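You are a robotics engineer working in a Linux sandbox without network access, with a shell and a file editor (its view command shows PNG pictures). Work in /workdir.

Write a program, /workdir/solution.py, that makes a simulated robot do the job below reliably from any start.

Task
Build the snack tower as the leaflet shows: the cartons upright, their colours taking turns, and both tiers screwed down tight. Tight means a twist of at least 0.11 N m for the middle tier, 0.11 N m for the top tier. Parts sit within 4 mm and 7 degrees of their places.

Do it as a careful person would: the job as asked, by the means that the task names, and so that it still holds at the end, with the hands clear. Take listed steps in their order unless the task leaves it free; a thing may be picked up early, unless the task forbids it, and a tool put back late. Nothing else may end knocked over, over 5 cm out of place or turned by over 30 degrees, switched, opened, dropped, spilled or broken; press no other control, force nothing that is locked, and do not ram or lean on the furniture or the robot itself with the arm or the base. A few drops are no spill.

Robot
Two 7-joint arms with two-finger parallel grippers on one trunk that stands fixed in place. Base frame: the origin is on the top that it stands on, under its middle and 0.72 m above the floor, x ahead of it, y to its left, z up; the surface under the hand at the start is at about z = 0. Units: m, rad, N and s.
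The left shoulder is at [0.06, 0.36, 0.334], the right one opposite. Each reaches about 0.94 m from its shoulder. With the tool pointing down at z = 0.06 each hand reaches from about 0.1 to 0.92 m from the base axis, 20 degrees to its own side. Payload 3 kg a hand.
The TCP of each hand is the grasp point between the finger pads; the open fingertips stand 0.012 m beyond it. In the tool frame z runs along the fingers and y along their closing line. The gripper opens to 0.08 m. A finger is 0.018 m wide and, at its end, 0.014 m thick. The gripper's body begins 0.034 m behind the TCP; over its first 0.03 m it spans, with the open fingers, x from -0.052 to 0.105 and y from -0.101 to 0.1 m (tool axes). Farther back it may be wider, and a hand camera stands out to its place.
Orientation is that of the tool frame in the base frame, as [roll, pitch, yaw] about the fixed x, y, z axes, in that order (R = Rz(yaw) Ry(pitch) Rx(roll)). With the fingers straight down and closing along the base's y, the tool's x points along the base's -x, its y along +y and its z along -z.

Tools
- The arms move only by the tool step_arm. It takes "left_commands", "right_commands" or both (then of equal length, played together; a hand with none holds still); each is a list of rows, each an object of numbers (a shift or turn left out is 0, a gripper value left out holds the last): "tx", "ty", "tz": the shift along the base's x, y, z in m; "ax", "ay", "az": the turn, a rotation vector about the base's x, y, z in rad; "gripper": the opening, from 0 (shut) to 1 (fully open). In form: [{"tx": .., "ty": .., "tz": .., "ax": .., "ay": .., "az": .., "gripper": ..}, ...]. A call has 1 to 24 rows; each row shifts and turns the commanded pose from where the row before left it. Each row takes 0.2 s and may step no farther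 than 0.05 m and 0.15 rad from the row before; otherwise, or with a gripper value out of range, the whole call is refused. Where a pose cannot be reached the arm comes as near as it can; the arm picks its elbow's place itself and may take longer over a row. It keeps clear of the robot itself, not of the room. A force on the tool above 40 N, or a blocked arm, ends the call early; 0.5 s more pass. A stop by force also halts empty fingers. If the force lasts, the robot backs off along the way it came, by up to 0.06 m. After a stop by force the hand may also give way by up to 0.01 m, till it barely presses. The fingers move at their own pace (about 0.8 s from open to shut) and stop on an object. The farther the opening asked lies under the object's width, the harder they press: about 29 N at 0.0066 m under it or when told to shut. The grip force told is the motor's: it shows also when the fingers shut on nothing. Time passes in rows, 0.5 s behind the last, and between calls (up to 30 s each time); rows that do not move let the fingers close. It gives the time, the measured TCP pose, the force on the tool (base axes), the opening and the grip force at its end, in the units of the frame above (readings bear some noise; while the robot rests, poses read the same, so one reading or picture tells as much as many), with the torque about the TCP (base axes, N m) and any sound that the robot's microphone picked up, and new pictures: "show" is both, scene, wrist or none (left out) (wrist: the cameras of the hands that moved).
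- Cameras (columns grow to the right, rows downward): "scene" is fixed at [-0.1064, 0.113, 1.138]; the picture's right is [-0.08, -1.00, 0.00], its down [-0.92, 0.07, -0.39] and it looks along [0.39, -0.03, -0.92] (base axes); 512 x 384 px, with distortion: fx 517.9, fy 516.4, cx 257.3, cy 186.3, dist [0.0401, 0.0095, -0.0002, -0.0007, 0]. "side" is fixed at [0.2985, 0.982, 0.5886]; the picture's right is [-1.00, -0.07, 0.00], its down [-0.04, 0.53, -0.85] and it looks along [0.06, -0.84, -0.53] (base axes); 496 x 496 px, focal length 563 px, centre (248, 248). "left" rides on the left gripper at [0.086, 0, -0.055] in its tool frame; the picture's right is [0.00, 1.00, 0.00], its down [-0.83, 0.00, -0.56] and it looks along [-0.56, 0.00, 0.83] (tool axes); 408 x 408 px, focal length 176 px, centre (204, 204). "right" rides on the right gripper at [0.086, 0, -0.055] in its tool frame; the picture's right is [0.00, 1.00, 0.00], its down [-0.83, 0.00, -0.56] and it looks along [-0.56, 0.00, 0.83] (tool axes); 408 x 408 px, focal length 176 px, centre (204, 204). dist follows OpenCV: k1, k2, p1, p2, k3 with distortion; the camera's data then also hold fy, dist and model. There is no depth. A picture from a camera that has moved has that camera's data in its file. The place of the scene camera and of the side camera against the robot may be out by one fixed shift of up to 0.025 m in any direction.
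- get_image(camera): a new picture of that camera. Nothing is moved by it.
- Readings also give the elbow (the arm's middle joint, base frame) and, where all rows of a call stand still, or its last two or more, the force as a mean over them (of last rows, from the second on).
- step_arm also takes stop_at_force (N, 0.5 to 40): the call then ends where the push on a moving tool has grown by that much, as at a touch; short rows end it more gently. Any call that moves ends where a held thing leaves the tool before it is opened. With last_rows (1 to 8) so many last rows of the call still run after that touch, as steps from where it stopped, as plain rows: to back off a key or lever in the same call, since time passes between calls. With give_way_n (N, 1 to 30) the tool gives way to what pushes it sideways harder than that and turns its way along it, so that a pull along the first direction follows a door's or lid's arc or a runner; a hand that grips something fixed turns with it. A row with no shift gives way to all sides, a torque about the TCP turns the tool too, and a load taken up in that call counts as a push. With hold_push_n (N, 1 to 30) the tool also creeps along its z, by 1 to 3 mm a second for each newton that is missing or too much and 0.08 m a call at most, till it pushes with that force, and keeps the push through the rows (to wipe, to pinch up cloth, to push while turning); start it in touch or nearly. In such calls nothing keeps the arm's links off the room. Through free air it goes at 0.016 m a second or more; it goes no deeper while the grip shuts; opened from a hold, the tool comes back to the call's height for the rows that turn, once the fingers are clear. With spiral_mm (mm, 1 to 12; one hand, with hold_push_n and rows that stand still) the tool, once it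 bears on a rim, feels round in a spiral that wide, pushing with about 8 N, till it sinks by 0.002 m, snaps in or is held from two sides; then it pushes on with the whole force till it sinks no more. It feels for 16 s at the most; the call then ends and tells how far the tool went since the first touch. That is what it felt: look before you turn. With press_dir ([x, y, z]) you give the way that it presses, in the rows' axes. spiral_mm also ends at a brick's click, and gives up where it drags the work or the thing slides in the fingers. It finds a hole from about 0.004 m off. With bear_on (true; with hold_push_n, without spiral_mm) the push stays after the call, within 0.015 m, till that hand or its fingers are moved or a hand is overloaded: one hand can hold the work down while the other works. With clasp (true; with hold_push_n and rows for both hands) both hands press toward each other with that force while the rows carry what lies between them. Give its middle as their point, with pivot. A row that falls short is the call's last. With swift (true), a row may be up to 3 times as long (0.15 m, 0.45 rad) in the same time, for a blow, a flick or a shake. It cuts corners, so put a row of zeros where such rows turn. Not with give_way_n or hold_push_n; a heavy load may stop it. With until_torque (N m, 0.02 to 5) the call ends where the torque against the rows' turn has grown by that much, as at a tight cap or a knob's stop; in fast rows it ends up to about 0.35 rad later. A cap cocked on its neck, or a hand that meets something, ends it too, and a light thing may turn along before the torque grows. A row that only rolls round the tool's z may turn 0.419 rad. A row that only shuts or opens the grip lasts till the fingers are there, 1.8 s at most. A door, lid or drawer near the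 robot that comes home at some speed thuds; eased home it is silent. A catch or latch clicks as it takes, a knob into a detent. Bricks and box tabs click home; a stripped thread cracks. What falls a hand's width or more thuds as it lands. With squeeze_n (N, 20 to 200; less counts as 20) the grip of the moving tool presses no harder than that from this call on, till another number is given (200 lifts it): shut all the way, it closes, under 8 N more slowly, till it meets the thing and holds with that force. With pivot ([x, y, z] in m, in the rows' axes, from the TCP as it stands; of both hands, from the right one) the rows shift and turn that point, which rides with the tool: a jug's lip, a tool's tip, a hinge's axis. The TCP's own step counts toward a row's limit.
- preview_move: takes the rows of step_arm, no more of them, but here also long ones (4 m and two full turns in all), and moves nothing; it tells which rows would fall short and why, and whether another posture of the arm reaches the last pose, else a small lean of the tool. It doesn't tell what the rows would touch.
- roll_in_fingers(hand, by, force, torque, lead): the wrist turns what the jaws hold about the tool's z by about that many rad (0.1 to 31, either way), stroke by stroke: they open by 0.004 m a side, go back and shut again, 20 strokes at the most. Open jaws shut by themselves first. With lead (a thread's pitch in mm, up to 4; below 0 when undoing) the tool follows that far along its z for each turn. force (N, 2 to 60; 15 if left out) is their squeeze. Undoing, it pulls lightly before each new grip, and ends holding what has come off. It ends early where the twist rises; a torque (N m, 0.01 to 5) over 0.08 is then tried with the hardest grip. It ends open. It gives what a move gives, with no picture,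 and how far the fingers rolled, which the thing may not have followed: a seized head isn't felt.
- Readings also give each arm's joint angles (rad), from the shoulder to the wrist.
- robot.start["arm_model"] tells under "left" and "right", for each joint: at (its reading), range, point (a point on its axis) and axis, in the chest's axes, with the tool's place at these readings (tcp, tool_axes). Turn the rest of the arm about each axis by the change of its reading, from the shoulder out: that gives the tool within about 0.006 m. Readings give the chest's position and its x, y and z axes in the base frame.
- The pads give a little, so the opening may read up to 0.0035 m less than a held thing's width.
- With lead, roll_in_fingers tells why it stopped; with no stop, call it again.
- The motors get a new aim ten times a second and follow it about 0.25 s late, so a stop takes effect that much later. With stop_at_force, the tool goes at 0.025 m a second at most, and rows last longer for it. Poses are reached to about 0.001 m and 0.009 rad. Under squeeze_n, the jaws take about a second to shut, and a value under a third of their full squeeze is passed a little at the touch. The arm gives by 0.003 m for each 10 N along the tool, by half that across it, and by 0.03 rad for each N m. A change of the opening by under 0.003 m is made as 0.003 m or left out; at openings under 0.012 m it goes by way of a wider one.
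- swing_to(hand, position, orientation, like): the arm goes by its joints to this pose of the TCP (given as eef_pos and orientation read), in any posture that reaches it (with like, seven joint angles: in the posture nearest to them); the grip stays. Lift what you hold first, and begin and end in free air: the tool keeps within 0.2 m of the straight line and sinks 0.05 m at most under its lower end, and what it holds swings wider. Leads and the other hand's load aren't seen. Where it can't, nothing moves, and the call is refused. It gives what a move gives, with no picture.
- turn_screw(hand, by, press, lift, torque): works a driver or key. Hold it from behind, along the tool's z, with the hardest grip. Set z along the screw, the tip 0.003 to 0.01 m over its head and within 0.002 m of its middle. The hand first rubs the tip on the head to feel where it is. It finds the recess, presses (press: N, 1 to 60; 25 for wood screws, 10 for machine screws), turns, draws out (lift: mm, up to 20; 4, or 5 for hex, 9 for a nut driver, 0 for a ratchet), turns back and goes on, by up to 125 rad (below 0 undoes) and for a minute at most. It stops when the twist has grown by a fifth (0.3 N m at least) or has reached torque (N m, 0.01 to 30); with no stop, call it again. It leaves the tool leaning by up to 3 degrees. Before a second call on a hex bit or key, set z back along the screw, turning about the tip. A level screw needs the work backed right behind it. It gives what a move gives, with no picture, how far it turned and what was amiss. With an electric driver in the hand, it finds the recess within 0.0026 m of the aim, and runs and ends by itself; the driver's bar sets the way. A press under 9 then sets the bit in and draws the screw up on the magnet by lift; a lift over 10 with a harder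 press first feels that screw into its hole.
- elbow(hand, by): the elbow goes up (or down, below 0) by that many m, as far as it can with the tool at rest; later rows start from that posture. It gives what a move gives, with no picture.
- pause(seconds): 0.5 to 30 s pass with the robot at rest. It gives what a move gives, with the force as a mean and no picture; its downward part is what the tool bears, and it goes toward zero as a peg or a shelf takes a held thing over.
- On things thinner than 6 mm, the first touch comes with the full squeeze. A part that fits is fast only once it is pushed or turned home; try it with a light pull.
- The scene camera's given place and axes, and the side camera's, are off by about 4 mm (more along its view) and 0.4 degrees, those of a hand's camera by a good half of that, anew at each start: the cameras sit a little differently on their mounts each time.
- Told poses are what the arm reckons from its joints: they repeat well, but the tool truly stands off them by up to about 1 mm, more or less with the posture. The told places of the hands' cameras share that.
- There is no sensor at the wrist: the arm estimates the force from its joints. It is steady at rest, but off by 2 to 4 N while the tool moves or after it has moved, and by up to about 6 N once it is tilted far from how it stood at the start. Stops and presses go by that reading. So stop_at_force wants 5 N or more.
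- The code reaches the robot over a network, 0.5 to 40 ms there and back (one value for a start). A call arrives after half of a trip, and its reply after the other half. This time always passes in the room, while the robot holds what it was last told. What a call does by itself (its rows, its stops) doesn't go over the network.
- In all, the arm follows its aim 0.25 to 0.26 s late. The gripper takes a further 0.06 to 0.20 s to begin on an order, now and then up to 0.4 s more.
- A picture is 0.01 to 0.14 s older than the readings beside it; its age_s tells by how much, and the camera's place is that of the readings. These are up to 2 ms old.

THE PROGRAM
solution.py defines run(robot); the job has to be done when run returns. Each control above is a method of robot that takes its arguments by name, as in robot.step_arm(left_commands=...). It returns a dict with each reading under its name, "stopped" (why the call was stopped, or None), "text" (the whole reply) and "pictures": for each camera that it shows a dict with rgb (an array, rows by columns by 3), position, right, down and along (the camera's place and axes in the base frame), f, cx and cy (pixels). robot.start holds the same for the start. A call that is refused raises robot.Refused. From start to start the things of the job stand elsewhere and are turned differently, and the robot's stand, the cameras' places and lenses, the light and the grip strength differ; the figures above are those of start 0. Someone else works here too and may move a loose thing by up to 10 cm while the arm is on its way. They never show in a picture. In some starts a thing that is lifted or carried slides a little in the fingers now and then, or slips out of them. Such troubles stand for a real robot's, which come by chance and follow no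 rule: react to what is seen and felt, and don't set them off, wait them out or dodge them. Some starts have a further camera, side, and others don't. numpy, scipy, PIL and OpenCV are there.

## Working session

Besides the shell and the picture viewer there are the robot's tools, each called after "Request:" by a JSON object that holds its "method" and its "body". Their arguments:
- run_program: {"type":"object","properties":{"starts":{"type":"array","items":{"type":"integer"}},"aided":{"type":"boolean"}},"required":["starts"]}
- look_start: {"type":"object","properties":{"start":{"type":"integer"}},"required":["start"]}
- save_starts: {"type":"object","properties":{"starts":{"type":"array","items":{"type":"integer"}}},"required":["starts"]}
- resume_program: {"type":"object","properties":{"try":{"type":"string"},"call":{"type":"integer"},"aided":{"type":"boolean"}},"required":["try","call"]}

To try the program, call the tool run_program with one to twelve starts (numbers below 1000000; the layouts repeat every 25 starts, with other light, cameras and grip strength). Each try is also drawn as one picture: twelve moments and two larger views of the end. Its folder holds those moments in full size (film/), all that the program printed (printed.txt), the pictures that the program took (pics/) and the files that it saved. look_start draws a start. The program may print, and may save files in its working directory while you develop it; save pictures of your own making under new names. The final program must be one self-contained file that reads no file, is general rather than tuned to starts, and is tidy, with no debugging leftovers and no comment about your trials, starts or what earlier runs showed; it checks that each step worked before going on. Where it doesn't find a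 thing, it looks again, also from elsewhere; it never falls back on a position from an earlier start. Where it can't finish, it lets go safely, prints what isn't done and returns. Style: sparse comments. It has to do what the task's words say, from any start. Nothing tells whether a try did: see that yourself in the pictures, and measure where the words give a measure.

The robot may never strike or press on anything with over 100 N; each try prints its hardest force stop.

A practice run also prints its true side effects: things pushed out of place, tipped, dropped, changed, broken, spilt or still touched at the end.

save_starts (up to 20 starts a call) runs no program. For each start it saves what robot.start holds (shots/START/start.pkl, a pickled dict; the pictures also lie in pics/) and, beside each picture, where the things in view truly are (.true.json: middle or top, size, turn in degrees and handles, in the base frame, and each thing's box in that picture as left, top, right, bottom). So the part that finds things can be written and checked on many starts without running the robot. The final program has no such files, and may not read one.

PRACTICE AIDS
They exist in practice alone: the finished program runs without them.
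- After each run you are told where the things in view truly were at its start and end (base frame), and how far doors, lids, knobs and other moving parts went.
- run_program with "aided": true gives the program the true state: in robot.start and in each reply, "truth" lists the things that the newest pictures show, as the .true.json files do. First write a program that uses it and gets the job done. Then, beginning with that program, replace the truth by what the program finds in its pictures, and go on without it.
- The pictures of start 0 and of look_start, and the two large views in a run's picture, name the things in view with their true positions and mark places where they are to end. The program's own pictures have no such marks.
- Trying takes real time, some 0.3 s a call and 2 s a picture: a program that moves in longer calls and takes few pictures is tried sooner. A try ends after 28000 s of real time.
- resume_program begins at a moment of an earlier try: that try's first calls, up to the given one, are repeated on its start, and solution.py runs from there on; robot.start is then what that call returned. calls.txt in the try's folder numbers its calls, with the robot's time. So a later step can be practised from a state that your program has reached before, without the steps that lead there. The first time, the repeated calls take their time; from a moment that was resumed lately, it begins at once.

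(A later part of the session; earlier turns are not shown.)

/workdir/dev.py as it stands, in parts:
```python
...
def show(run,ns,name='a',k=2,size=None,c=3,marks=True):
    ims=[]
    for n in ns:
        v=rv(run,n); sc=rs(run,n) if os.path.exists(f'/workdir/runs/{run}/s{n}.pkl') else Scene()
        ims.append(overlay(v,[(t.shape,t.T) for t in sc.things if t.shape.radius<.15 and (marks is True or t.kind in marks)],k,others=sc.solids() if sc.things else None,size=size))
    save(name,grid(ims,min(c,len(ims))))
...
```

```bash
cd /workdir && cat src/s7_scene.py | sed -n 260,510p
```

```text
            if (kind, thing.kind) == ('hoop', 'red'):
                free &= apart % 2 == 0
        return seats[free]

    def try_seat(self, thing):
        for seat in self.free_seats(thing.kind):
            error = inv(seat) @ thing.T
            turned = thing.kind in CARTONS and abs(error[1, 0]) > 0.11
            high = error[2, 3] - 0.005 * (thing.kind in TIERS)
            shift, slant = (0.007, 15 * DEG) if thing.kind == 'lollipop' else (0.0045, 6 * DEG)
            if norm(pos(error)[:2]) < shift and -0.008 < high < 0.004 and lean(error) < slant and not turned:
                sway = at(*pos(error)[:2] * (thing.kind == 'lollipop'))
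                thing.seated, thing.T = True, seat @ sway @ rz(heading(error) * (thing.kind not in CARTONS))

    # Choosing a move

    def station(self, thing, grasps, poses, plays, costs=0.0, without=()):
        return Station(thing.kind, grasps, poses, self.obstacles(thing, *without), plays, costs, self.mishaps)

    def source(self, thing, T=None, without=()):
        T = thing.T if T is None else T
        if thing.kind == 'lollipop':
            return self.station(thing, lollipop_grasps(T, self.ground, self.solids(thing, *without)), T[None], PICK_PLAY, without=without)
        return self.station(thing, GRASPS[thing.kind], alike(thing.kind, T), PICK_PLAY, without=without)

    def grasp_cost(self, thing, T=None, without=(), most=7):
        source = self.source(thing, T, without)
        move = best_move(thing, source, source, most)
        return move.cost if move else np.inf

    def to_seat(self, thing, source, most=np.inf):
        seats = self.free_seats(thing.kind)
        seats = seats[clearance(moved(thing.shape.solids, seats), self.solids(thing, *self.tower())) > 0.001]
        if STEP_OF[thing.kind] is not self.step() or not len(seats):
            return None
        G, poses = source.grasps['T'], alike(thing.kind, raised(seats, STEP_OF[thing.kind].release))
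        if thing.kind in TIERS:
            costs = np.where(G[:, 2, 2] < -0.997, 0, np.inf)
        elif thing.kind == 'lollipop':
            # A hand keeps to its own side and begins with the far hole.
            leftward = poses[:, 1, :3] @ G[:, :3, 2].T + 100 * (poses[:, 1, 3:] - poses[:, 1, 3].mean())
            costs = np.where(unsure(source.grasps), np.inf, [leftward - leftward.min(), leftward.max() - leftward])
        else:
            # The foot has to show in the hand's camera.
            costs = 2 * np.maximum(G[:, 2, 0], 0) + np.where(G[:, 2, 0] > 0.6, np.inf, 0)
        move = best_move(thing, source, self.station(thing, source.grasps, poses, PUT_PLAY, costs), most)
        return move and move._replace(purpose='seat')

    def regrip(self, tier):
        grasps = GRASPS[tier.kind][GRASPS[tier.kind]['T'][:, 2, 2] < -0.997]
        station = self.station(tier, grasps, alike(tier.kind, tier.T), PICK_PLAY)
        move = best_move(tier, station, station)
        return move and move._replace(purpose='tighten')

    def free_spots(self, thing, count=7):
        span = 0.05 if thing.kind == 'lollipop' else thing.shape.radius
        spots = np.stack(mesh(np.arange(0.22, 0.6, 0.02), self.left_edge() - np.arange(0.12, TABLE_WIDTH - 0.15, 0.02), [0]), 1)
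        heights = self.ground(spots[:, None] + (span + 0.004) * around(12)[:, :3, 0])
        spots = (spots + heights[:, :1] * UP)[np.ptp(heights, axis=1) == 0]
        others = self.obstacles(thing, *self.of('parts board', 'carton board', 'side table'))[1:]
        room = clearance(moved(drum(span, 0, 0.12), at(*spots.T)), others, 0.09)
        radius = np.min([norm((spots - pos(T))[:, :2]) for T in SHOULDER.values()], 0)
        costs = 15 * (0.09 - room) + norm(spots - pos(thing.T)) + 10 * np.maximum(0.33 - radius, 0)
        costs, chosen = costs + 50 * (room < 0.005), []
        for k in np.argsort(costs):
            if len(chosen) < count and (norm(spots[chosen] - spots[k]) > 0.09).all():
                chosen.append(k)
        return spots[chosen], np.where(costs < 50, costs, np.inf)[chosen]

    def rests(self, thing, grasps, upright=False):
        """A station of poses at free spots; lying ones cost more where the hand can't lean over their top end."""
        stances = [np.eye(4)]
        if thing.kind in CARTONS:
            stances += [] if upright else list(rx(np.pi / 2) @ around(4))
            stances = [raised(T, np.abs(T[2, :3]) @ CARTONS[thing.kind] / 2) for T in stances]
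        if thing.kind == 'lollipop':
            rolls = rz(np.arctan2(thing.T[2, 1], -thing.T[2, 0])) @ around(36 if len(grasps) < 3 else 1)
            stances = [at(0.02, 0, HEAD + drop) @ ry(82.2 * DEG) @ roll for drop in (0, 0.003) for roll in rolls]
        spots, costs = self.free_spots(thing)
        poses = (at(*spots.T)[:, None, None] @ around(12)[:, None] @ np.array(stances)).reshape(-1, 4, 4)
        leaning = at(*pos(poses).T) @ rz(pointing(poses)) @ at(0.03, 0, 0.03) @ ry(0.8) @ DOWN
        hemmed_in = clearance(moved(join(SHUT_HAND[6:], ball((0, 0, -0.24), 0.1)), leaning), self.obstacles(thing)) < 0.003
        reach = np.min([np.abs(norm(pos(leaning @ inv(FLANGE) - T)) - 0.5) for T in SHOULDER.values()], 0)
        costs = np.repeat(costs, 12 * len(stances)) + (lean(poses) > 1) * (3 + 4 * hemmed_in + 15 * np.maximum(reach - 0.1, 0))
        return self.station(thing, grasps, poses, PUT_PLAY, costs[:, None])

    def aside(self, thing, source):
        """A move to a free spot, if possible to one from which the thing can go on toward its seat."""
        target, moves = self.rests(thing, source.grasps), []
        while len(moves) < 6 and (move := best_move(thing, source, target)):
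            onward = self.source(thing, move.end.T)
            if STEP_OF[thing.kind] is not self.step() or self.to_seat(thing, onward, 4.5):
                return move
            moves.append((move, onward))
            target.ban(move.end.T)
        for move, onward in moves:
            if best_move(thing, onward, self.rests(thing, onward.grasps, upright=True)):
                return move
        return moves[0][0] if moves else None

    def turn(self, carton):
        """Fingers set askew round a carton, which turn it to suit the hand as they shut."""
        found, grasps = [], GRASPS[carton.kind]
        for T, angle in itertools.product(alike(carton.kind, carton.T), np.array([12, -12, 24, -24, 34, -34]) * DEG):
            tools = T @ grasps['T']
            about = at(*pos(tools).T) @ rz(angle) @ at(*-pos(tools).T)
            askew = grasps.copy()
            askew['T'], askew['spare'], askew['cost'] = inv(carton.T) @ about @ tools, 0.039 * abs(angle), grasps['cost'] + abs(angle)
            fingers = hand_at(askew['T'], askew['width'] + askew['spare'] + 2 * PUSH_PLAY[0])
            room = clearance(moved(carton.shape.solids, raised(inv(about) @ T, 0.002)), self.obstacles(carton))
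            found.append(askew[(np.abs(tools[:, 2, 1]) < 0.2) & (room > -0.003) & (clearance(fingers, carton.shape.solids) > 0.002)])
        station = self.station(carton, np.concatenate(found), carton.T[None], PUSH_PLAY)
        move = best_move(carton, station, station, 9) if len(station.grasps) else None
        return move and move._replace(purpose='turn')

    def way_to_room(self, thing):
        """Places round a thing, and from each how far it would have to slide to where a hand fits over it."""
        reach, solids = np.arange(-50, 51) * 0.005, join(self.obstacles(thing), *FOOT.values())
        shifts = at(*mesh(reach, reach))
        free = clearance(moved(thing.solids[:1], raised(shifts, 0.002)), solids, 0.001) > -0.003
        places, source = pos(shifts @ thing.T), self.source(thing)
        tools, grasps = (source.poses[:, None] @ source.grasps['T']).reshape(-1, 4, 4), np.tile(source.grasps, len(source.poses))
        tried = free & (np.arange(len(free)) % 8 == 0) & np.all([norm(places - pos(T)) > 0.39 for T in SHOULDER.values()], 0)
        left = np.full(len(free), 0.4)
        for k in np.argsort(grasps['cost'] + 100 * grasps['spare'] + 10 * tools[:, 2, 2] - 100 * tools[:, 2, 3])[:8]:
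            hands = hand_at(shifts[tried] @ tools[k], np.full(tried.sum(), grasps['width'][k] + 0.008))
            left[np.flatnonzero(tried)[clearance(hands, solids, 0.003) > 0.002]] = 0
        steps = -0.005 * np.hypot(*np.mgrid[-1:2, -1:2])
        for _ in range(80):
            left = np.where(free, ndimage.grey_erosion(left.reshape(len(reach), -1), structure=steps).ravel(), 0.4)
        return places[free], left[free]

    def push(self, thing):
        """A straight push with shut fingers to where the thing is easier to grasp, or on the way there."""
        best, lengths = Move(thing, None, None, 25), np.arange(1, 21) * 0.01
        places, left = self.way_to_room(thing)
        fans = (rz(pointing(thing.T)) @ around(24))[:, None] @ rz(np.array([0, 3, -3, 6, -6]) * DEG)
        for fan in fans[5:20] if thing.kind == 'lollipop' else fans:
            poses = fan[:, None] @ at(lengths) @ inv(fan)[:, None] @ thing.T
            room = np.array([clearance(moved(thing.shape.solids[:1], raised(T, 0.002)), self.obstacles(thing)) for T in poses])
            runs = np.cumprod(room > -np.minimum(0.05 * lengths, 0.003) - 0.001, 1).sum(1)
            way, poses, stops = fan[runs.argmax()], poses[runs.argmax()], [k for k in (2, 4, 7, 11, 15, 19) if k < runs.max()]
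            pushers = pusher_poses(thing, way, self.ground(pos(thing.T))) if stops else []
            source = len(pushers) and self.station(thing, pushers, thing.T[None], PUSH_PLAY)
            if not source or not best_move(thing, source, source):
                continue
            for k in stops:
                move = best_move(thing, source, self.station(thing, pushers, poses[k:k + 1], PUSH_PLAY), best.cost - 15 * lengths[k])
                if move and source.spaces[HANDS.index(move.end.hand)].line(move.start.q, move.end.tool, SHUT_HAND) is not None:
                    cost = move.cost + 15 * lengths[k] + 60 * max(self.outlying(poses[k]) - self.outlying(thing.T), 0)
                    further = left[norm(places - pos(poses[k])).argmin()]
                    cost += min(self.grasp_cost(thing, poses[k], most=min(7, best.cost - cost)), 8 + 30 * further)
                    best = min(best, move._replace(cost=cost, purpose='push'), key=lambda move: move.cost)
        return best if best.start else None

    def roll(self, lollipop):
        """A stroke over the head that rolls it round the stick's end, toward where it is easier to grasp."""
        T, best = lollipop.T, Move(lollipop, None, None, 30)
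        end = at(*pos(T @ at(z=-STICK)))
        for sense in (1, -1):
            way = rz(pointing(T) + sense * 96 * DEG)
            poses, to_go = end @ rz(sense * 0.11 * np.arange(1, 15)) @ inv(end) @ T, np.inf
            room = clearance(moved(lollipop.shape.solids[:1], raised(poses, 0.003)), self.obstacles(lollipop))
            for k, rolled in enumerate(poses[np.minimum.accumulate(room) > -0.001][1::2]):
                lying = raised(rolled, self.ground(pos(rolled)) + HEAD - rolled[2, 3])
                to_go = min(to_go, 1.5 * k + self.grasp_cost(lollipop, lying, most=min(7, to_go - 1.5 * k)))
            for slant in np.array([0, 15, -15, 30, -30, 40, 52]) * DEG:
                rollers, extra = roller_poses(T, way @ ry(slant)), to_go + 4 * abs(slant)
                strokes = at(*pos(way @ ry(slant / 2) @ at([0, 0.03])).T)
                ends = [self.station(lollipop, rollers, stroke @ T[None], PUSH_PLAY) for stroke in strokes]
                if move := best_move(lollipop, *ends, best.cost - extra):
                    best = move._replace(cost=move.cost + extra, purpose='roll')
        return best if best.start else None

    def drag(self, carton):
        """A stroke that presses on a lying carton and draws it toward the freest side."""
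        solids, top = join(self.obstacles(carton), *FOOT.values()), extent(carton.solids, UP[None, None])[0, 0]
        probes = moved(ball((0.05, 0, 0.15), 0), at(*pos(carton.T)) @ around(12))
        way = around(12)[np.argmax(clearance(probes, solids[1:], 0.3) - [self.outlying(T) for T in probes['T'][:, 0]])]
        rim = nearest_in(carton.solids, pos(carton.T)[None] + 0.04 * way[:3, 0])[0] - pos(carton.T)
        pressers = presser_poses(carton, pos(carton.T) + rim - 0.006 * unit(rim) + top * UP)
        ends = [self.station(carton, pressers, at(*length * way[:3, 0]) @ carton.T[None], PUSH_PLAY) for length in (0, 0.045)]
        move = best_move(carton, *ends) if top < 0.013 else None
        return move and move._replace(purpose='roll')

    def way_out(self, lollipop):
        """A frame on the ground under a lollipop's stick, its x across the stick and toward the freer side."""
        T, spot = lollipop.T, pos(lollipop.T @ at(z=-0.032))
        ways = at(*spot[:2], self.ground(spot)) @ rz(pointing(T) + np.array([100, -100]) * DEG)
        return ways[clearance(moved(ball((0.05, 0, 0.05), 0), ways), join(self.obstacles(lollipop), *FOOT.values()), 0.1).argmax()]

    def rake(self, lollipop):
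        """A move that sets another lollipop's stick behind this one's, where the fingers can't get."""
        over, beside = mesh(np.arange(0, 46, 15) * DEG, np.arange(-30, 31, 15) * DEG)
        poses = alike('lollipop', self.way_out(lollipop) @ at(-0.008 - 0.01 * over, 0, 0.002) @ ry(over) @ rx(beside) @ at(z=STICK))
        moves = []
        for other in [other for other in self.of('lollipop') if other is not lollipop]:
            source = self.source(other)
            blocked_poses = clearance(moved(other.shape.solids, raised(poses, 0.002)), self.solids(other)) < 0.001
            costs = np.where(blocked_poses[:, None] | unsure(source.grasps), np.inf, lean(poses)[:, None] + 2 * other.seated)
            moves.append(best_move(other, source, self.station(other, source.grasps, poses, PUT_PLAY, costs)))
        move = min(filter(None, moves), key=lambda move: move.cost, default=None)
        return move and move._replace(purpose='rake', stroke=0.055 * self.way_out(lollipop)[:3, 0])

    def burden(self, thing):
        """How much of the other loose things lies or leans on this one."""
        others = [other for other in self.loose() if other is not thing]
        covered = clearance(moved(thing.shape.solids, raised(thing.T, np.array([0.01, 0.03]))), solids_of(others)).min() < -0.003
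        slanted = [other for other in others if other.kind in CARTONS and np.abs(other.T[2, :3]).max() < 0.99]
        return 9 * covered + 2 * (clearance(thing.solids[None], solids_of(slanted))[0] < 0.003)

    def next_move(self):
        due = sorted(self.due(), key=self.burden)
        if due[0].seated:
            return self.regrip(due[0])
        sources = {thing: self.source(thing) for thing in due}
        moves = [self.to_seat(thing, sources[thing]) for thing in due]
        best = min(filter(None, moves), default=None,
                   key=lambda move: move.cost + self.burden(move.thing) - 1.5 * (lean(move.thing.T) > 0.5))
        if best and best.cost + self.burden(best.thing) < 6.5:
            return best
        for thing in due:
            if self.burden(thing) < 9 and np.isfinite(self.grasp_cost(thing)) and thing.times_set_aside < 2:
                if move := self.aside(thing, sources[thing]):
                    return move
        if best and (best.cost < 11 or np.isfinite(self.grasp_cost(best.thing))):
            return best
        return next(filter(None, map(self.make_room, due)), best)

    def make_room(self, thing):
        """A move that frees a thing: of a neighbour if those are what is in the way, else of the thing where it lies."""
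        def clear_away(others):
            return next(filter(None, (self.aside(other, self.source(other)) for other in others)), None)

        hemmed_in = self.burden(thing) >= 9 or not np.isfinite(self.grasp_cost(thing))
        around_it = thing.solids if hemmed_in else solids_of(self.tower())
        gaps = {other: clearance(around_it[None], other.solids, 0.1)[0] for other in self.loose() if other is not thing}
        near, move = [other for other in sorted(gaps, key=gaps.get) if gaps[other] < 0.1 and other.times_set_aside < 3], None
        if np.isfinite(self.grasp_cost(thing, without=near)):
            move = clear_away(sorted(near, key=lambda other: np.isinf(self.grasp_cost(thing, without=[other]))))
        if hemmed_in and thing.kind == 'lollipop' and thing.T[2, 3] < 0.04:
            move = move or self.roll(thing)
            move = move or np.isfinite(self.grasp_cost(thing, most=10)) and clear_away([thing]) or self.rake(thing)
        if hemmed_in:
            move = move or clear_away(other for other in near if gaps[other] < 0.02)
            ways = (self.turn, self.push, self.drag) if thing.kind in CARTONS else (self.push,)
            move = move or next(filter(None, (way(thing) for way in ways)), None) or clear_away(near)
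        return move or clear_away([thing])
```

```bash
cd /workdir && export OMP_NUM_THREADS=1 && cat dev.py | head -80; cat mv.py; python -c "
from dev import *
show('035_start159',[63,64,65,68],size=480,c=2)
"
```

```text
import glob, pickle, time, sys, os
from util import save, grid
exec(''.join(open(f).read() for f in sorted(glob.glob('/workdir/src/s[0-9]*.py'))))
np.set_printoptions(precision=4,suppress=True,linewidth=170)
def tool_of(st,h):
    T=at(*st[h+'_eef_pos']); T[:3,:3]=Rotation.from_euler('xyz',st[h+'_orientation']).as_matrix(); return T
def logviews(path,cal=True):
    out=[]; L=[l for l in pickle.load(open(path+'/log.pkl','rb')) if l['cam'] in('left','right')]
    f=path+'/skew.pkl'
    if not os.path.exists(f): pickle.dump({h:camera_skew([l['pic'] for l in L if l['cam']==h][:6],.08) for h in set(l['cam'] for l in L)},open(f,'wb'))
    sk=pickle.load(open(f,'rb'))
    for l in L:
        h=l['cam']; st=l['state']; o='left' if h=='right' else 'right'
        B=moved(grown(hand_solids(st[h+'_width'])[:6],.002),tool_of(st,h))
        if 'arm_solids' in globals(): B=join(B,arm_solids(o,np.array([st[o+'_joint angles']]),hand_solids(st[o+'_width']))[0])
        v=View(l['pic'],B,sk[h] if cal else np.eye(4)); v.hand=h; v.log=l; v.width=st[h+'_width']; v.skew=sk[h]; out.append(v)
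    return out
def orthos(V,z,res=.002,x=(.8,0),y=(.8,-.85)):
    X,Y=np.meshgrid(np.arange(x[0],x[1],-res),np.arange(y[0],y[1],-res),indexing='ij'); P=np.stack([X,Y,X*0+z],-1); A=[]
    for v in V:
        px,d=v.project(P); im=lookup(v.rgb,px); im[~v.shows(px)|((px[...,1]>245)&(np.abs(px[...,0]-204)>60))|(d<.05)]=np.nan; A.append(im)
    A=np.sort(np.array(A),0); n=(~np.isnan(A)).sum(0)
    return np.nan_to_num(np.take_along_axis(A,(n//2)[None].clip(0,len(V)-1),0)[0]).clip(0,255).astype(np.uint8)
def overlay(v,items,k=3,crop=None,others=None,size=None):
    im=cv2.resize(np.clip(v.rgb,0,255).astype(np.uint8),None,fx=k,fy=k,interpolation=cv2.INTER_CUBIC); P=[]
    for sh,T in items:
        e=open_edges(v,sh,T,join() if others is None else others,most=2000)
        for p,pl in zip(e['pixel'],e['plain']):
            cv2.circle(im,tuple(np.round(((p+.5)*k-.5)*8).astype(int)),5 if k<3 else 8,(0,160,255) if pl else (0,255,0),-1,cv2.LINE_AA,3); P.append(p)
    if crop and P:
        P=np.array(P); c=(P.min(0)+P.max(0))/2; r=np.ptp(P,axis=0).max()/2+crop
        a=np.maximum((c-r)*k,0).astype(int); b=((c+r)*k).astype(int); im=im[a[1]:b[1],a[0]:b[0]]
    if size: s=size/max(im.shape[:2]); im=cv2.resize(im,None,fx=s,fy=s,interpolation=cv2.INTER_AREA if s<1 else cv2.INTER_LINEAR)
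    return im
def backp(v,u,w,z):
    d=axes(v.T)@np.r_[(np.array([u,w])-v.centre)/v.f,1]; o=pos(v.T); return o+d*(z-o[2])/d[2]
def tri(*obs):
    A=np.zeros((3,3));b=np.zeros(3)
    for v,u,w in obs:
        d=unit(axes(v.T)@np.r_[(np.array([u,w])-v.centre)/v.f,1]); M=np.eye(3)-np.outer(d,d); A+=M; b+=M@pos(v.T)
    return np.linalg.solve(A,b)
SURVEYS={**{s:f'runs/004_start{s}' for s in range(4)},**{s:f'runs/005_start{s}' for s in(4,5,6,7,9,10,11)},**{s:f'runs/006_start{s}' for s in(8,12,13,14,15,16,17,18,19,20,21,23)}}
def rv(run,n):
    d=pickle.load(open(f'/workdir/runs/{run}/v{n}.pkl','rb')); v=View(d['pic'],d['blockers'],d['skew']); v.n=n; v.state=d['state']; v.hand=d['hand']; return v
def rs(run,tag):
    d=pickle.load(open(f'/workdir/runs/{run}/{tag if isinstance(tag,str) else "s%d"%tag}.pkl','rb')); sc=Scene(); sc.mishaps=d['mishaps']; sc.far_edge=d.get('far_edge',.735); C={}; sc.held=None
    for t in d['things']:
        th=Thing.__new__(Thing); th.__dict__.update(t); th.shape=SHAPES[t['kind']]; th.tight|=th.kind not in TIERS
        for n in t['views']:
            if n not in C: C[n]=rv(run,n); C[n].T=C[n].tool@MOUNT@d['skew'][C[n].hand]
        th.views=[C[n] for n in t['views']]; sc.things.append(th)
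        if t['held']: sc.held=th
    sc.d=d; return sc
def show(run,ns,name='a',k=2,size=None,c=3,marks=True):
    ims=[]
    for n in ns:
        v=rv(run,n); sc=rs(run,n) if os.path.exists(f'/workdir/runs/{run}/s{n}.pkl') else Scene()
        ims.append(overlay(v,[(t.shape,t.T) for t in sc.things if t.shape.radius<.15 and (marks is True or t.kind in marks)],k,others=sc.solids() if sc.things else None,size=size))
    save(name,grid(ims,min(c,len(ims))))
def plan_view(sc,k=600):
    im=np.full((int(.72*k),int(1.4*k),3),255,np.uint8); P=lambda p:np.stack([(.75-p[...,1])*k,(.72-p[...,0])*k],-1).astype(np.int32)
    C=dict(red=(200,0,0),teal=(0,130,130),pink=(255,100,200),yellow=(220,190,0),lollipop=(255,100,0),hoop=(120,0,180))
    for h in HANDS: cv2.circle(im,tuple(P(pos(SHOULDER[h]))),int(.097*k),(0,0,0))
    for y in (sc.left_edge(),sc.left_edge()-TABLE_WIDTH): cv2.line(im,tuple(P(np.array([0,y]))),tuple(P(np.array([.72,y]))),(0,0,0))
    for t in sorted(sc.things,key=lambda t:t.T[2,3]):
        if t.kind in('leaflet','side table'): continue
        for o in t.solids:
            pts=apply(o['T'],(np.stack(mesh(*[[-1,1]]*3),1) if not o['round'] else np.vstack([around(16)[:,:3,0]+UP,around(16)[:,:3,0]-UP]))*(o['half']+o['grow']))
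            cv2.polylines(im,[cv2.convexHull(P(pts))],True,C.get(t.kind,(150,150,150)),1+(t.kind in C))
        if t.kind in CARTONS: cv2.arrowedLine(im,tuple(P(pos(t.T))),tuple(P(pos(t.T@at(z=.035)))),C[t.kind],tipLength=.3)
    return im
import pickle,glob,sys,numpy as np
for d in sorted(glob.glob('runs/%s_start*'%sys.argv[1])):
    last={}
    for n in range(1,2000):
        try: s=pickle.load(open(f'{d}/v{n}.pkl','rb'))['state']
        except FileNotFoundError: break
        for t in s.get('truth') or []:
            if any(k in t['name'] for k in sys.argv[2:]) and 'centre' in t:
                c=np.array(t['centre'])
                if t['name'] in last and np.linalg.norm(c-last[t['name']][1])>.0018: print(d[9:],t['name'][:20],f'v{last[t["name"]][0]}-{n}',((c-last[t['name']][1])*1000).round(1))
                last[t['name']]=(n,c)
```

```bash
cd /workdir && cat src/s5_arm.py src/s6_plan.py
```

```text
# ---------------------------------------------------------------- arm kinematics

HANDS = ('left', 'right')
OTHER = {'left': 'right', 'right': 'left'}
SHOULDER = {'left': at(0.06, 0.36, 0.334), 'right': at(0.06, -0.36, 0.334)}
SENSE = {'left': np.array([-1, 1, -1, 1, -1, 1, -1]), 'right': np.ones(7)}
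LOWEST = np.array([-2.862, -1.728, -2.862, 0.105, -2.862, -0.576, -3.648])
HIGHEST = np.array([2.862, 1.728, 2.862, 3.037, 2.862, 3.124, 2.077])
UPPER_ARM, FOREARM, WRIST, FLANGE = at(0.0825, 0, 0.316), at(-0.0825, 0, 0.384), at(-0.088), at(z=0.207)
LINK_BALLS = np.array([
    (0, 0, -0.01, -0.11, 0.06), (0, 0, -0.045, -0.055, 0.06), (0, 0, -0.075, 0, 0.06), (0, 0, -0.02, 0, 0.06),
    (1, 0, 0.03, 0, 0.06), (1, 0, 0.075, 0, 0.06), (1, 0, 0.045, 0.055, 0.06), (1, 0, 0.01, 0.115, 0.06),
    (1, 0, 0, 0.17, 0.06), (2, 0, 0, 0.22, 0.058), (2, 0.02, 0.01, 0.27, 0.058), (2, 0.0825, 0.058, 0.316, 0.058),
    (3, 0, 0, 0, 0.06), (3, 0, -0.058, 0, 0.06), (3, -0.0625, -0.01, 0.049, 0.06), (3, -0.0825, 0, 0.094, 0.06),
    (4, 0, 0, -0.22, 0.06), (4, 0, 0.04, -0.17, 0.055), (4, 0, 0.08, -0.12, 0.04), (4, 0, 0.09, -0.065, 0.04),
    (4, 0, 0.075, 0, 0.058), (5, 0, 0.01, 0, 0.06), (5, -0.044, 0, 0, 0.058), (5, -0.088, 0, -0.035, 0.056),
    (5, -0.088, 0, 0.02, 0.052)])
FIRST_FOREARM_BALL = 16
POLE = join(drum(0.05, 0, 1.0), block((0, 0.09), (-0.025, 0.025), (0, 0.2)), block((-0.1, 0.07), (-0.15, 0.15), (0.75, 1)))
# An arm's foot, with the margin that the robot keeps between it and the hands.
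FOOT = {hand: moved(join(block((-0.154, 0.03), (-0.095, 0.095), (0, 0.03)), drum(0.071, 0, 0.39),
                         grown(drum(0.001, 0.06, 0.16), 0.096)), T @ at(z=-0.334))
        for hand, T in SHOULDER.items()}
BARE_FEET = join(*[foot[:2] for foot in FOOT.values()])
PARKED, READY = np.array([0, -0.65, 0, 1.85, 0, 1.6, 0]), np.array([0, -0.4, 0, 2.35, 0, 1.2, 0])


def link_frames(hand, q):
    """The frames of the seven links and of the tool, for rows of joint angles."""
    T, frames = SHOULDER[hand], []
    for k, angle in enumerate((q * SENSE[hand]).T):
        T = T @ {3: UPPER_ARM, 4: FOREARM, 6: WRIST}.get(k, np.eye(4)) @ turn(2 - k % 2, angle)
        frames.append(T)
    return np.stack(frames + [T @ FLANGE], -3)


def tool_at(hand, q):
    return link_frames(hand, q)[..., 7, :, :]


def arm_solids(hand, q, carried=join()):
    frames = link_frames(hand, q)
    balls = np.zeros((len(q), len(LINK_BALLS)), SOLID)
    balls['T'] = frames[:, LINK_BALLS[:, 0].astype(int)] @ at(*LINK_BALLS[:, 1:4].T)
    balls['grow'] = LINK_BALLS[:, 4]
    return join(balls, moved(carried, frames[:, 7]))


def joint_margin(q):
    return np.minimum(q - LOWEST, HIGHEST - q).min(-1)


def awkwardness(q):
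    crowded = np.maximum(0.45 - np.minimum(q - LOWEST, HIGHEST - q), 0)
    return (5 * dot(crowded, crowded) + 0.5 * q[..., 2] ** 2 + 0.1 * q[..., 0] ** 2 + 0.12 * q[..., 4] ** 2
            + 3 * np.maximum(1.1 - q[..., 3], 0) ** 2)


def postures(hand, T):
    """Joint angles that put the tool at a pose, the least awkward first."""
    q7 = np.arange(LOWEST[6] + 0.12, HIGHEST[6] - 0.12, 0.06) * SENSE[hand][6]
    wrist = inv(SHOULDER[hand]) @ T @ inv(FLANGE) @ rz(-q7) @ inv(WRIST)
    upper, fore = pos(UPPER_ARM), pos(FOREARM)
    with np.errstate(invalid='ignore'):
        bend = np.arccos((norm(pos(wrist)) ** 2 - upper @ upper - fore @ fore) / (2 * norm(upper) * norm(fore)))
        q4 = bend + np.arccos(unit(upper) @ unit(fore))
        u, v = -(upper @ axes(ry(q4))) - fore, pos(inv(wrist))
        q6 = np.arctan2(-v[:, 0], v[:, 2]) + np.arccos(u[:, 2] / np.hypot(v[:, 0], v[:, 2])) * [[1], [-1]]
        q5 = np.arctan2(0, u[:, 0]) - np.arctan2(v[:, 1], np.cos(q6) * v[:, 0] + np.sin(q6) * v[:, 2])
        R = wrist @ ry(-q6) @ rz(-q5) @ ry(-q4)
        side = np.array([1, -1])[:, None, None]
        q = np.stack(np.broadcast_arrays(np.arctan2(side * R[..., 1, 2], side * R[..., 0, 2]), side * lean(R),
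                                         np.arctan2(side * R[..., 2, 1], -side * R[..., 2, 0]), q4,
                                         (q5 + np.pi) % (2 * np.pi) - np.pi, (q6 + 2) % (2 * np.pi) - 2, q7), -1)
        q = q.reshape(-1, 7) * SENSE[hand]
        q = q[(joint_margin(q) > 0.12) & (q[:, 3] > 0.65) & (np.abs(q[:, 2]) < np.where(q[:, 3] < 2.7, 1.6, 1.1))]
    return q[np.argsort(awkwardness(q))]


def jacobian(hand, q, aim):
    frames = link_frames(hand, q)
    spin = frames[np.arange(7), :3, 2 - np.arange(7) % 2] * SENSE[hand][:, None]
    return np.hstack([cross(spin, pos(frames[7]) - pos(frames[:7])), spin]), offset(aim, frames[7])


def follow(hand, q, goal, step=0.02):
    """The postures along a straight move of the tool by the least joint motion, or None."""
    T = tool_at(hand, q)
    way = offset(goal, T)
    count = int(max(norm(way[:3]) / step, norm(way[3:]) / 0.2)) + 1
    path = [q]
    for k in range(count):
        aim = nudged(T, way * (k + 1) / count)
        for _ in range(2 if k < count - 1 else 3):
            J, error = jacobian(hand, q, aim)
            q = q + J @ np.linalg.solve(J.T @ J + 1e-6 * np.eye(6), error)
        cramped = joint_margin(q) < min(0.09, joint_margin(path[0]) - 0.01) or q[3] < 0.6
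        if cramped or norm(error) > 0.01 or np.abs(q - path[-1]).max() > 0.35:
            return None
        path.append(q)


def eased(hand, start, goal):
    """A posture near another that brings the tool close to a pose, leaning it where the joints ask for that."""
    q, weight = start, 1 / np.array([0.01, 0.01, 0.005, 0.1, 0.1, 0.1]) ** 2
    for _ in range(8):
        J, error = jacobian(hand, q, goal)
        back = np.clip(q, LOWEST + 0.2, HIGHEST - 0.2) - q
        step = np.linalg.solve(J * weight @ J.T + np.diag(4 + 600 * (back != 0)), J * weight @ error + 4 * (start - q) + 600 * back)
        q = np.clip(q + step / max(1, np.abs(step).max() / 0.3), LOWEST + 0.1, HIGHEST - 0.1)
        if np.abs(step).max() < 0.02:
            break
    return q


# ---------------------------------------------------------------- grasps

# The tool's pose in a thing's frame, the width it holds, how much more it needs to get there, and how poor a hold it is.
GRASP = np.dtype([('T', float, (4, 4)), ('width', float), ('spare', float), ('cost', float)])
FROM_PAD = DOWN @ at(z=-0.003)
PICK_PLAY, PUT_PLAY, PUSH_PLAY = (0.003, 0.008), (0.0025, 0.0045), (0.004,)
PAD_POINTS = np.stack(mesh(np.linspace(-0.0075, 0.0075, 6), [0], np.linspace(-0.0045, 0.0105, 6)), 1)


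def grasp_rows(kind, T, width, cost, spare=0.0):
    rows = np.zeros(len(T), GRASP)
    rows['T'], rows['width'], rows['spare'], rows['cost'] = T, width, spare, cost
    rows = rows[rows['cost'] < 4]
    return rows[clearance(moved(hand_solids(width)[6:], rows['T']), SHAPES[kind].solids) > 0.007]


def carton_grasps(kind):
    found = []
    for frame in (np.eye(4), rz(np.pi / 2), rx(np.pi / 2), rx(-np.pi / 2)):
        half = np.abs(CARTONS[kind] @ axes(frame)) / 2
        if half[1] > 0.03:
            continue
        spots = [h - np.array([0.011, 0.006] if h > 0.015 else [0.006, 0.002]) for h in half[::2]]
        x, z, pitch = mesh(*[np.r_[0, s, -s] for s in spots], np.arange(-180, 180, 10) * DEG)
        local = at(x, 0, z) @ ry(pitch) @ FROM_PAD
        bearing = np.clip((half - np.abs(apply(local, PAD_POINTS))).min(2) / 0.003 + 0.5, 0, 1).mean(1)
        T = frame @ local
        found.append(grasp_rows(kind, T, 2 * half[1], 2 * (1 - bearing) + 9 * (bearing < 0.5) + 15 * np.abs(x)))
    return np.concatenate(found)


def post_grasps(kind, width, heights):
    z, pitch = mesh(heights, np.arange(-50, 51, 10) * DEG)
    return grasp_rows(kind, at(z=z) @ ry(pitch) @ FROM_PAD, width, np.abs(pitch) + 50 * (z - heights[0]))


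def hoop_grasps():
    yaw, pitch, flip = mesh(np.arange(-150, 151, 15) * DEG, np.arange(-30, 31, 15) * DEG, [0, np.pi])
    T = rz(yaw) @ at(0, HOOP_RADIUS, 0.014) @ ry(pitch) @ rz(flip) @ FROM_PAD
    return grasp_rows('hoop', T, 0.002, 4 * np.abs(pitch) + 1.5 * np.abs(np.cos(3 * yaw)) + 0.5 * np.abs(np.sin(yaw)))


def dipped(T, tool, hoop, angle):
    """A pose turned about its own origin so that the hoop's side away from the tool goes down."""
    return nudged(T, np.r_[0, 0, 0, angle * unit(cross(hoop[:3, 2], pos(hoop - tool)))])


def lollipop_grasps(T, ground, others):
    """By the head or by the stick; fingers that come askew open wider and turn it as they shut, which needs room."""
    def from_above(spot, lowest):
        yaw, pitch, low = mesh(np.arange(0, 360, 6) * DEG, np.arange(-60, 61, 10) * DEG, lowest)
        rise = 0.009 * (np.cos(pitch) + np.abs(np.sin(pitch))) + low
        G = inv(T) @ at(*spot) @ at(z=rise) @ rz(yaw) @ ry(pitch) @ FROM_PAD
        return G, np.arcsin(np.minimum(np.abs(G[:, 2, 1]), 0.99)), rise

    G, skew, rise = from_above(pos(T), np.array([0.003, 0.0055, 0.0092]) - HEAD)
    neck = np.maximum((0.009 * np.sin(skew) + 0.004) / np.cos(skew) - HEAD, 0)
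    costs = 3 * np.sin(skew) ** 2 + (rise / 0.0055) ** 2 + 9 * (skew > 0.96) + 9 * (rise > 0.0077)
    found = [grasp_rows('lollipop', G, 2 * HEAD, costs, 2 * neck)]
    for along, low in ((0.034, -0.0037), (0.046, -0.0025)):
        spot = pos(T @ at(z=-along))
        G, skew, _ = from_above(spot, [max(low, ground(spot) + 0.0018 - spot[2])])
        costs = 30 * along + skew ** 2 + 9 * (skew > 1.1) + 9 * (np.abs(G[:, 2, 2]) > 0.75)
        rows = grasp_rows('lollipop', G, 0.0036, costs, 0.02 * np.tan(skew))
        swivel = (heading(T @ rows['T']) - pointing(T) + np.pi / 2) % np.pi - np.pi / 2
        turned = at(*spot + 0.003 * UP) @ rz(swivel) @ at(*-spot) @ T
        rows['cost'] += 3 * (clearance(moved(SHAPES['lollipop'].solids, turned), others, 0) < -0.004)
        widths = [rows['width'] + rows['spare'] + 2 * play for play in PICK_PLAY]
        found.append(rows[clearance(join(*[hand_at(rows['T'], w) for w in widths]), SHAPES['lollipop'].solids[:2]) > 0.001])
    return np.concatenate(found)


def unsure(grasps):
    """Which grasps of a lollipop leave it open where the stick points."""
    return (grasps['spare'] > 0.001) | (grasps['width'] < HEAD)


def roller_poses(T, face):
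    """Shut fingertips on a lollipop's head: their end or its edge lies in a plane, trailing along that one's x."""
    yaw, tilt = mesh(np.arange(4) * np.pi / 2, np.arange(-45, 46, 15) * DEG)
    across = np.where(np.cos(2 * yaw) > 0, 0.012, 0.009)
    tips = at(*pos(T)) @ face @ at(z=HEAD + 0.0015) @ rx(tilt) @ at(across - 0.019, across * np.sign(tilt))
    return grasp_rows('lollipop', inv(T) @ tips @ rz(yaw) @ DOWN @ at(z=-0.012), 0, 100 * across + np.abs(tilt), -2 * PUSH_PLAY[0])


def presser_poses(carton, spot):
    """Shut fingertips with their lowest edge over a spot."""
    side, tilt, yaw = mesh(np.arange(0, 360, 30) * DEG, np.arange(10, 56, 15) * DEG, [0, np.pi])
    tips = at(*spot + 0.0015 * UP) @ rz(side) @ ry(tilt) @ at(-0.009)
    return grasp_rows(carton.kind, inv(carton.T) @ tips @ rz(yaw) @ DOWN @ at(z=-0.012), 0, tilt, -2 * PUSH_PLAY[0])


def pusher_poses(thing, way, ground):
    """Shut fingers behind a thing, in the form of grasps."""
    leans = np.array([0, 20, -20, 40, -40]) * DEG
    yaw, pitch, roll, high, behind = mesh(np.arange(4) * np.pi / 2, leans, leans, [0.004, 0.0115], [0.014, 0.02, 0.028])
    T = at(*pos(thing.T)) @ way @ at(-extent(thing.solids[:1], way[None, None, :3, 0])[0, 0] - behind)
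    T = T @ rz(yaw) @ ry(pitch) @ rx(roll) @ DOWN @ at(z=-0.008)
    corners = np.stack(mesh([-0.009, 0.009], [-0.0145, 0.0145], [0.012]), 1)
    T = raised(T, ground + high - apply(T, corners)[..., 2].min(1))
    touching = clearance(moved(hand_solids(0)[:6], T), thing.solids) < 0.003
    cost = 30 * behind + 60 * high + 0.5 * (np.abs(pitch) + np.abs(roll)) + 9 * touching
    return grasp_rows(thing.kind, inv(thing.T) @ T, 0, cost, -2 * PUSH_PLAY[0])


GRASPS = {kind: carton_grasps(kind) for kind in CARTONS}
GRASPS.update(middle=post_grasps('middle', 0.03, [0.051]), top=post_grasps('top', 0.04, [0.023, 0.028]), hoop=hoop_grasps())


def alike(kind, poses):
    """Poses together with all those in which the thing looks the same."""
    count = {'hoop': 1, 'middle': 12, 'top': 12, 'lollipop': 24}.get(kind, 2)
    return (poses[..., None, :, :] @ around(count)).reshape(-1, 4, 4)


# ---------------------------------------------------------------- planning

HOVER = 0.09
# The hoop goes out of round in a squeeze, so it is carried canted in a gap between the pads.
HOOP_GAP, CANT = 0.005, 14 * DEG
SHUT_HAND = join(hand_solids(0)[:6], grown(hand_solids(0)[6:], 0.003))


def hand_at(T, width):
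    """The hand's solids, with some room to spare round its body, for poses and openings."""
    solids = moved(SHUT_HAND, T)
    spread = (T[..., :3, 1] * np.asarray(width)[..., None] / 2)[..., None, :]
    solids['T'][..., :3, :3, 3] += spread
    solids['T'][..., 3:6, :3, 3] -= spread
    return solids


def room_solids(far_edge, left_edge):
    return join(block((-1, 1), (-1.5, 1.5), (-0.2, 0)), block((far_edge - 0.02, 1), (-1.5, 1.5), (0, 1.5)), POLE,
                block((-1, far_edge - 0.14), (left_edge + 0.015, 1.5), (0, 0.042)),
                block((-1, 1), (-1.5, left_edge - TABLE_WIDTH), (0, 1.5)))


class Space:
    """What one arm has to keep clear of."""

    def __init__(self, hand, solids, other_q=PARKED):
        self.hand = hand
        other_arm = grown(arm_solids(OTHER[hand], other_q[None], SHUT_HAND)[0], 0.02)
        self.solids = join(solids, other_arm, FOOT[OTHER[hand]], ball(pos(SHOULDER[OTHER[hand]]), 0.125))
        self.bare = join(solids, other_arm, BARE_FEET)

    def room(self, q, carried, limit=0.02):
        arm, load = np.split(arm_solids(self.hand, q, carried), [len(LINK_BALLS) + len(SHUT_HAND)], 1)
        arm['grow'][:, :len(LINK_BALLS)] += 0.006
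        pairs = (arm[:, 8:], self.solids), (arm[:, FIRST_FOREARM_BALL:], FOOT[self.hand]), (load, self.bare)
        return np.min([clearance(moving, fixed, limit) for moving, fixed in pairs if moving.size], 0)

    def line(self, q, goal, carried):
        """The posture after a straight move to a pose, if the arm can make it without a touch."""
        path = follow(self.hand, q, goal)
        return path[-1] if path is not None and self.room(path[1:], carried, 0.002).min() > 0.0005 else None

    def swings(self, a, b, carried, least):
        q = np.linspace(a, b, int(np.abs((b - a) * [1, 1, 1, 1, 0.5, 0.5, 0.3]).max() / 0.04) + 3)
        return self.room(q[1:-1], carried, least + 0.001).min() >= least

    def hover(self, q, carried):
        """A posture above this one that a single swing joins to it, or None."""
        T = tool_at(self.hand, q)
        away = at(*0.05 * unit(min((pos(T - shoulder) * (1, 1, 0) for shoulder in SHOULDER.values()), key=norm)))
        goals = raised(T, HOVER), raised(T, HOVER / 3) @ at(z=-HOVER), away @ raised(T, HOVER)
        for above in sorted((eased(self.hand, q, goal) for goal in goals), key=lambda above: above[1] - q[1] > 0.25):
            straight = np.array([nudged(T, way) for way in np.linspace(0, offset(tool_at(self.hand, above), T), 12)[1:]])
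            if clearance(moved(carried, straight), self.bare, 0.003).min() > 0.002 and self.swings(q, above, carried, 0.002):
                if self.room(above[None], carried)[0] > 0.008:
                    return above
        return None

    def retreats(self, q):
        T = tool_at(self.hand, q)
        home = unit(pos(SHOULDER[self.hand] - T) * (0.5, 1, 0))
        shifts = 0.06 * UP, 0.14 * UP, 0.24 * UP, 0.06 * UP + 0.13 * home, (0, 0.12 * np.sign(home[1]), 0)
        folded = np.r_[q[0], READY[1:6], q[6]], np.r_[q[0], PARKED[1:4], q[4:]], np.r_[PARKED[:4], q[4:]]
        return [eased(self.hand, q, at(*shift) @ T) for shift in shifts] + list(folded)

    def route(self, start, end, carried):
        """Postures to swing through from one to another, or None."""
        room = self.room(np.array([start, end]), carried, 0.023).min()
        least = room - min(0.003, abs(room) / 2)
        if self.swings(start, end, carried, least):
            return [end]
        vias = [self.retreats(q) for q in (start, (start + end) / 2, end)]
        ways = [[start] + [q for q in way if q is not None] + [end] for way in itertools.product(*[[None] + v for v in vias])]
        ways.sort(key=lambda way: (np.abs(np.diff(way, axis=0)).max(1) + 0.5).sum() + 4 * tool_at(self.hand, np.array(way))[:, 2, 3].max())
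        for margin in (least, min(least, 0.004)):
            known = {}
            for way in ways:
                for a, b in zip(way, way[1:]):
                    if (id(a), id(b)) not in known:
                        known[id(a), id(b)] = self.swings(a, b, carried, margin)
                    if not known[id(a), id(b)]:
                        break
                else:
                    return way[1:]
        return None


class Visit:
    """A hand at a thing: the thing's pose, the grasp, the play beside each pad and the arm's postures."""

    def __init__(self, hand, kind, T, grasp, play):
        self.hand, self.kind, self.T, self.grasp = hand, kind, T, grasp
        self.opening = grasp['width'] + grasp['spare'] + 2 * play
        self.tool, self.load = T @ grasp['T'], moved(SHAPES[kind].solids, inv(grasp['T']))
        self.lift = 0.04 if kind == 'lollipop' and lean(T) < 0.3 else 0.026 + 0.15 * lean(T) * (kind == 'hoop')
        backs = np.arange(0.015, 0.051, 0.005)
        free = clearance(moved(block((-0.01, 0.01), (-0.03, 0.03), (-0.03, 0.012)), at(z=-backs)), self.load) > 0.004
        self.back = at(z=-backs[free.argmax() if free.any() else -1])
        self.q = self.empty_hover = self.laden_hover = self.cost = None

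    def reach(self, space):
        """Looks for a posture from which the arm can leave, both with the thing and without."""
        T, fingers = self.tool, hand_at(np.eye(4), self.opening)
        options = postures(self.hand, T)[:30]
        options = options[space.room(options, fingers[6:], 0.003) > 0.001] if len(options) else options
        for _ in range(3):
            if not len(options):
                break
            self.q, options = options[0], options[np.abs(options - options[0]).max(1) > 0.4]
            ends = space.line(self.q, T @ self.back, fingers), space.line(self.q, raised(T, self.lift), fingers)
            if self.kind == 'hoop':
                ends += space.line(self.q, dipped(raised(T, 0.01), T, self.T, -CANT), hand_at(np.eye(4), 0)[6:]),
            if all(end is not None for end in ends):
                self.empty_hover, self.laden_hover = space.hover(ends[0], fingers), space.hover(ends[1], join(fingers, self.load))
                if self.empty_hover is not None and self.laden_hover is not None:
                    return True
        return False


class Station:
    """The costs of holding a thing at some poses, by hand, pose and grasp; checked only as far as needed."""

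    def __init__(self, kind, grasps, poses, solids, plays, costs, mishaps):
        self.kind, self.grasps, self.poses, self.plays = kind, grasps, poses, plays
        self.solids = join(solids, *FOOT.values())
        self.spaces = [Space(hand, solids) for hand in HANDS]
        along = apply(placed(poses, 0), grasps['T'][:, :3, 2])
        tilt = np.arccos(np.clip(-along[..., 2], -1, 1))
        wrist = apply(poses, pos(grasps['T'])) - FLANGE[2, 3] * along
        reach = np.array([norm(wrist - pos(SHOULDER[hand])) for hand in HANDS])
        self.cost = 0.6 * tilt ** 2 + 6 * (reach - 0.48) ** 2 + 8 * np.maximum(0.32 - reach, 0) + costs
        for hand, tool in mishaps:
            away = norm(wrist - pos(tool @ inv(FLANGE))) + norm(apply(poses, pos(grasps['T'] @ MOUNT)) - pos(tool @ MOUNT))
            self.cost[HANDS.index(hand)] += np.exp(-(away / 0.1) ** 2)
        self.cost[(tilt > 95 * DEG) | (reach < 0.16) | (reach > 0.79)] = np.inf
        self.play, self.visits = np.zeros(tilt.shape), {}
        self.best = self.cost.min(1)

    def fit_hand(self, p, g):
        tools, width = self.poses[p] @ self.grasps['T'][g], self.grasps['width'][g] + self.grasps['spare'][g]
        room = np.zeros((len(self.plays), len(p)))
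        for k, play in enumerate(self.plays):
            wanted = room[k - 1] >= self.plays[k - 1] if k else np.ones(len(p), bool)
            room[k, wanted] = clearance(hand_at(tools[wanted], width[wanted] + 2 * play), self.solids, min(play, 0.005))
        self.play[p, g], room = np.array(self.plays)[room.argmax(0)], room.max(0)
        self.cost[:, p, g] += np.where(room < 0.0008, np.inf, 2 * (np.maximum(0.004 - room, 0) / 0.003) ** 2)
        self.best[:, np.unique(g)] = self.cost[:, :, np.unique(g)].min(1)

    def fit_arm(self, h, p, g):
        visit = self.visits[h, p, g] = Visit(HANDS[h], self.kind, self.poses[p], self.grasps[g], self.play[p, g])
        self.cost[h, p, g] += max(awkwardness(visit.q) - 1, 0) if visit.reach(self.spaces[h]) else np.inf
        visit.cost, self.best[h, g] = self.cost[h, p, g], self.cost[h, :, g].min()

    def settled(self, h, g, elsewhere):
        """Checks the most promising visit with this hand and grasp a step further; gives it once it has passed."""
        p = self.cost[h, :, g].argmin()
        if not self.play[p, g]:
            near = np.union1d(np.argsort((self.best + elsewhere).min(0))[:300], [g])
            total = np.where(self.play[:, near] > 0, np.inf, (self.cost[:, :, near] + elsewhere[:, None, near]).min(0))
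            total[p, near == g] = -1
            order = np.argsort(total, axis=None)[:min(300, np.isfinite(total).sum())]
            self.fit_hand(order // len(near), near[order % len(near)])
            return None
        if (h, p, g) not in self.visits:
            self.fit_arm(h, p, g)
        return self.visits[h, p, g] if np.isfinite(self.cost[h, p, g]) else None

    def ban(self, T):
        self.cost[:, (np.abs(self.poses[:, :3, 2:] - T[:3, 2:]) < 0.001).all((1, 2))] = np.inf
        self.best = self.cost.min(1)


class InHand:
    """Stands in for the station of a thing that is held already, and for the visit there."""
    cost = 0.0

    def __init__(self, hand, grasps):
        self.grasps, self.best = grasps, np.where(np.array(HANDS)[:, None] == hand, np.zeros(len(grasps)), np.inf)

    def settled(self, *_):
        return self


Move = namedtuple('Move', 'thing start end cost purpose stroke', defaults=['aside', None])


def best_move(thing, source, target, most=np.inf):
    """The cheapest pair of visits that takes a thing from one station to another."""
    move = None
    for count in range(1000):
        total = source.best + target.best + source.grasps['cost']
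        h, g = np.unravel_index(total.argmin(), total.shape)
        if not total[h, g] < (move.cost - 0.01 * count if move else most):
            break
        start = source.settled(h, g, target.best + source.grasps['cost'])
        end = start and target.settled(h, g, source.best + source.grasps['cost'])
        if end and (cost := start.cost + end.cost + source.grasps['cost'][g]) < (move.cost if move else most):
            move = Move(thing, start, end, cost)
    return move


def watch_postures(hand, solids, other_arm, marks):
    """Postures from which a hand's camera sees some marks, one above the other, closely and from sides well apart."""
    space, fingers, found = Space(hand, join(solids, other_arm.ravel())), hand_at(np.eye(4), 0.08), []
    blockers = join(grown(solids, 0.007 * (solids['grow'] != 0)), other_arm[1, :-11], other_arm[1, -5:])
    far, rise, roll, high = mesh([0.13, 0.16, 0.2], np.array([0, 15, 30]) * DEG, np.arange(8) * np.pi / 4, [0.1, 0.35, 0.6])
    for side in around(18):
        tools = at(*marks[1]) @ side @ ry(np.pi / 2 + rise) @ at(z=-far) @ rz(roll) @ rx(-high) @ inv(MOUNT)
        x, y, z = np.moveaxis(apply(inv(tools @ MOUNT), marks), -1, 0)
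        shown = ((np.abs(x) < z) & (-z < y) & (y < np.where(np.abs(x) < 0.3 * z, 0.65, -0.22) * z)).all(1)
        roomy = clearance(moved(fingers, tools), space.solids, 0.03) > 0.022
        costs, options = np.where(shown & roomy, 12 * far + tools[:, 2, 2], np.inf), []
        for k in [k for k in np.argsort(costs)[:30] if costs[k] < 3]:
            eye = pos(tools[k] @ MOUNT)
            if not blocked(eye, marks, blockers).any():
                arm_behind = blocked(eye, eye + 6 * (marks[1:3] - eye), other_arm[1]).mean()
                options += [(costs[k] + arm_behind + awkwardness(q), q, side[:3, 0]) for q in postures(hand, tools[k])[:1]]
        options.sort(key=lambda option: option[0])
        found += itertools.islice((option for option in options if space.room(option[1][None], fingers, 0.03)[0] > 0.02), 2)
    choices = [(sum(post[0] - 9 for post in posts) + sum(0.3 * np.abs(a[1] - b[1]).max() + 0.7 / (1.001 - abs(a[2] @ b[2]))
                                                         for a, b in itertools.combinations(posts, 2)), posts)
               for count in (0, 2, 3) for posts in itertools.combinations(found, count)]
    return [post[1] for post in min(choices, key=lambda choice: choice[0])[1]]


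def outlooks(solids, carried, points, weights, views):
    """Hands and postures, best first, whose cameras show most of some weighted points from sides not yet taken."""
    def shown(cameras):
        local = apply(inv(cameras), points)
        x, y, z = np.moveaxis(local, -1, 0)
        return (np.abs(x) < z) & (-z < y) & (y < 0.2 * z) & (norm(local) < 0.38)

    earlier = [(unit(pos(view.T) - points), shown(view.T)) for view in views]
    weights = weights * 0.4 ** sum(seen for _, seen in earlier)
    centre = points[(np.exp(-(norm(points[:, None] - points) / 0.12) ** 2) @ weights * weights).argmax()]
    yaw, tilt = mesh(np.arange(0, 360, 45) * DEG, np.array([-15, 10, 35]) * DEG)
    options = []
    for eye in centre + np.vstack([0.24 * UP, 0.21 * UP + 0.13 * around(8)[:, :3, 0], 0.19 * UP + 0.21 * around(8)[:, :3, 0]]):
        gains = weights * ~blocked(eye, points, solids, 0.8)
        for direction, seen in earlier:
            gains = gains * np.where(seen, np.clip(norm(unit(eye - points) - direction) / 0.6, 0, 1), 1)
        tools = at(*eye) @ rz(yaw) @ ry(tilt) @ DOWN @ at(*-pos(MOUNT))
        gains = shown(tools @ MOUNT) @ (gains / norm(points - eye)) * np.cos(tilt)
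        options += [(gain * liking, hand, T) for gain, T in zip(gains, tools) for hand, liking in zip(carried, (1, 0.6))]
    spaces = {hand: Space(hand, solids) for hand in carried}
    for _, hand, T in sorted(options, key=lambda option: -option[0]):
        q = postures(hand, T)[:1]
        if len(q) and awkwardness(q[0]) < 1.2 and spaces[hand].room(q, carried[hand], 0.04)[0] > 0.03:
            yield hand, q[0]
```

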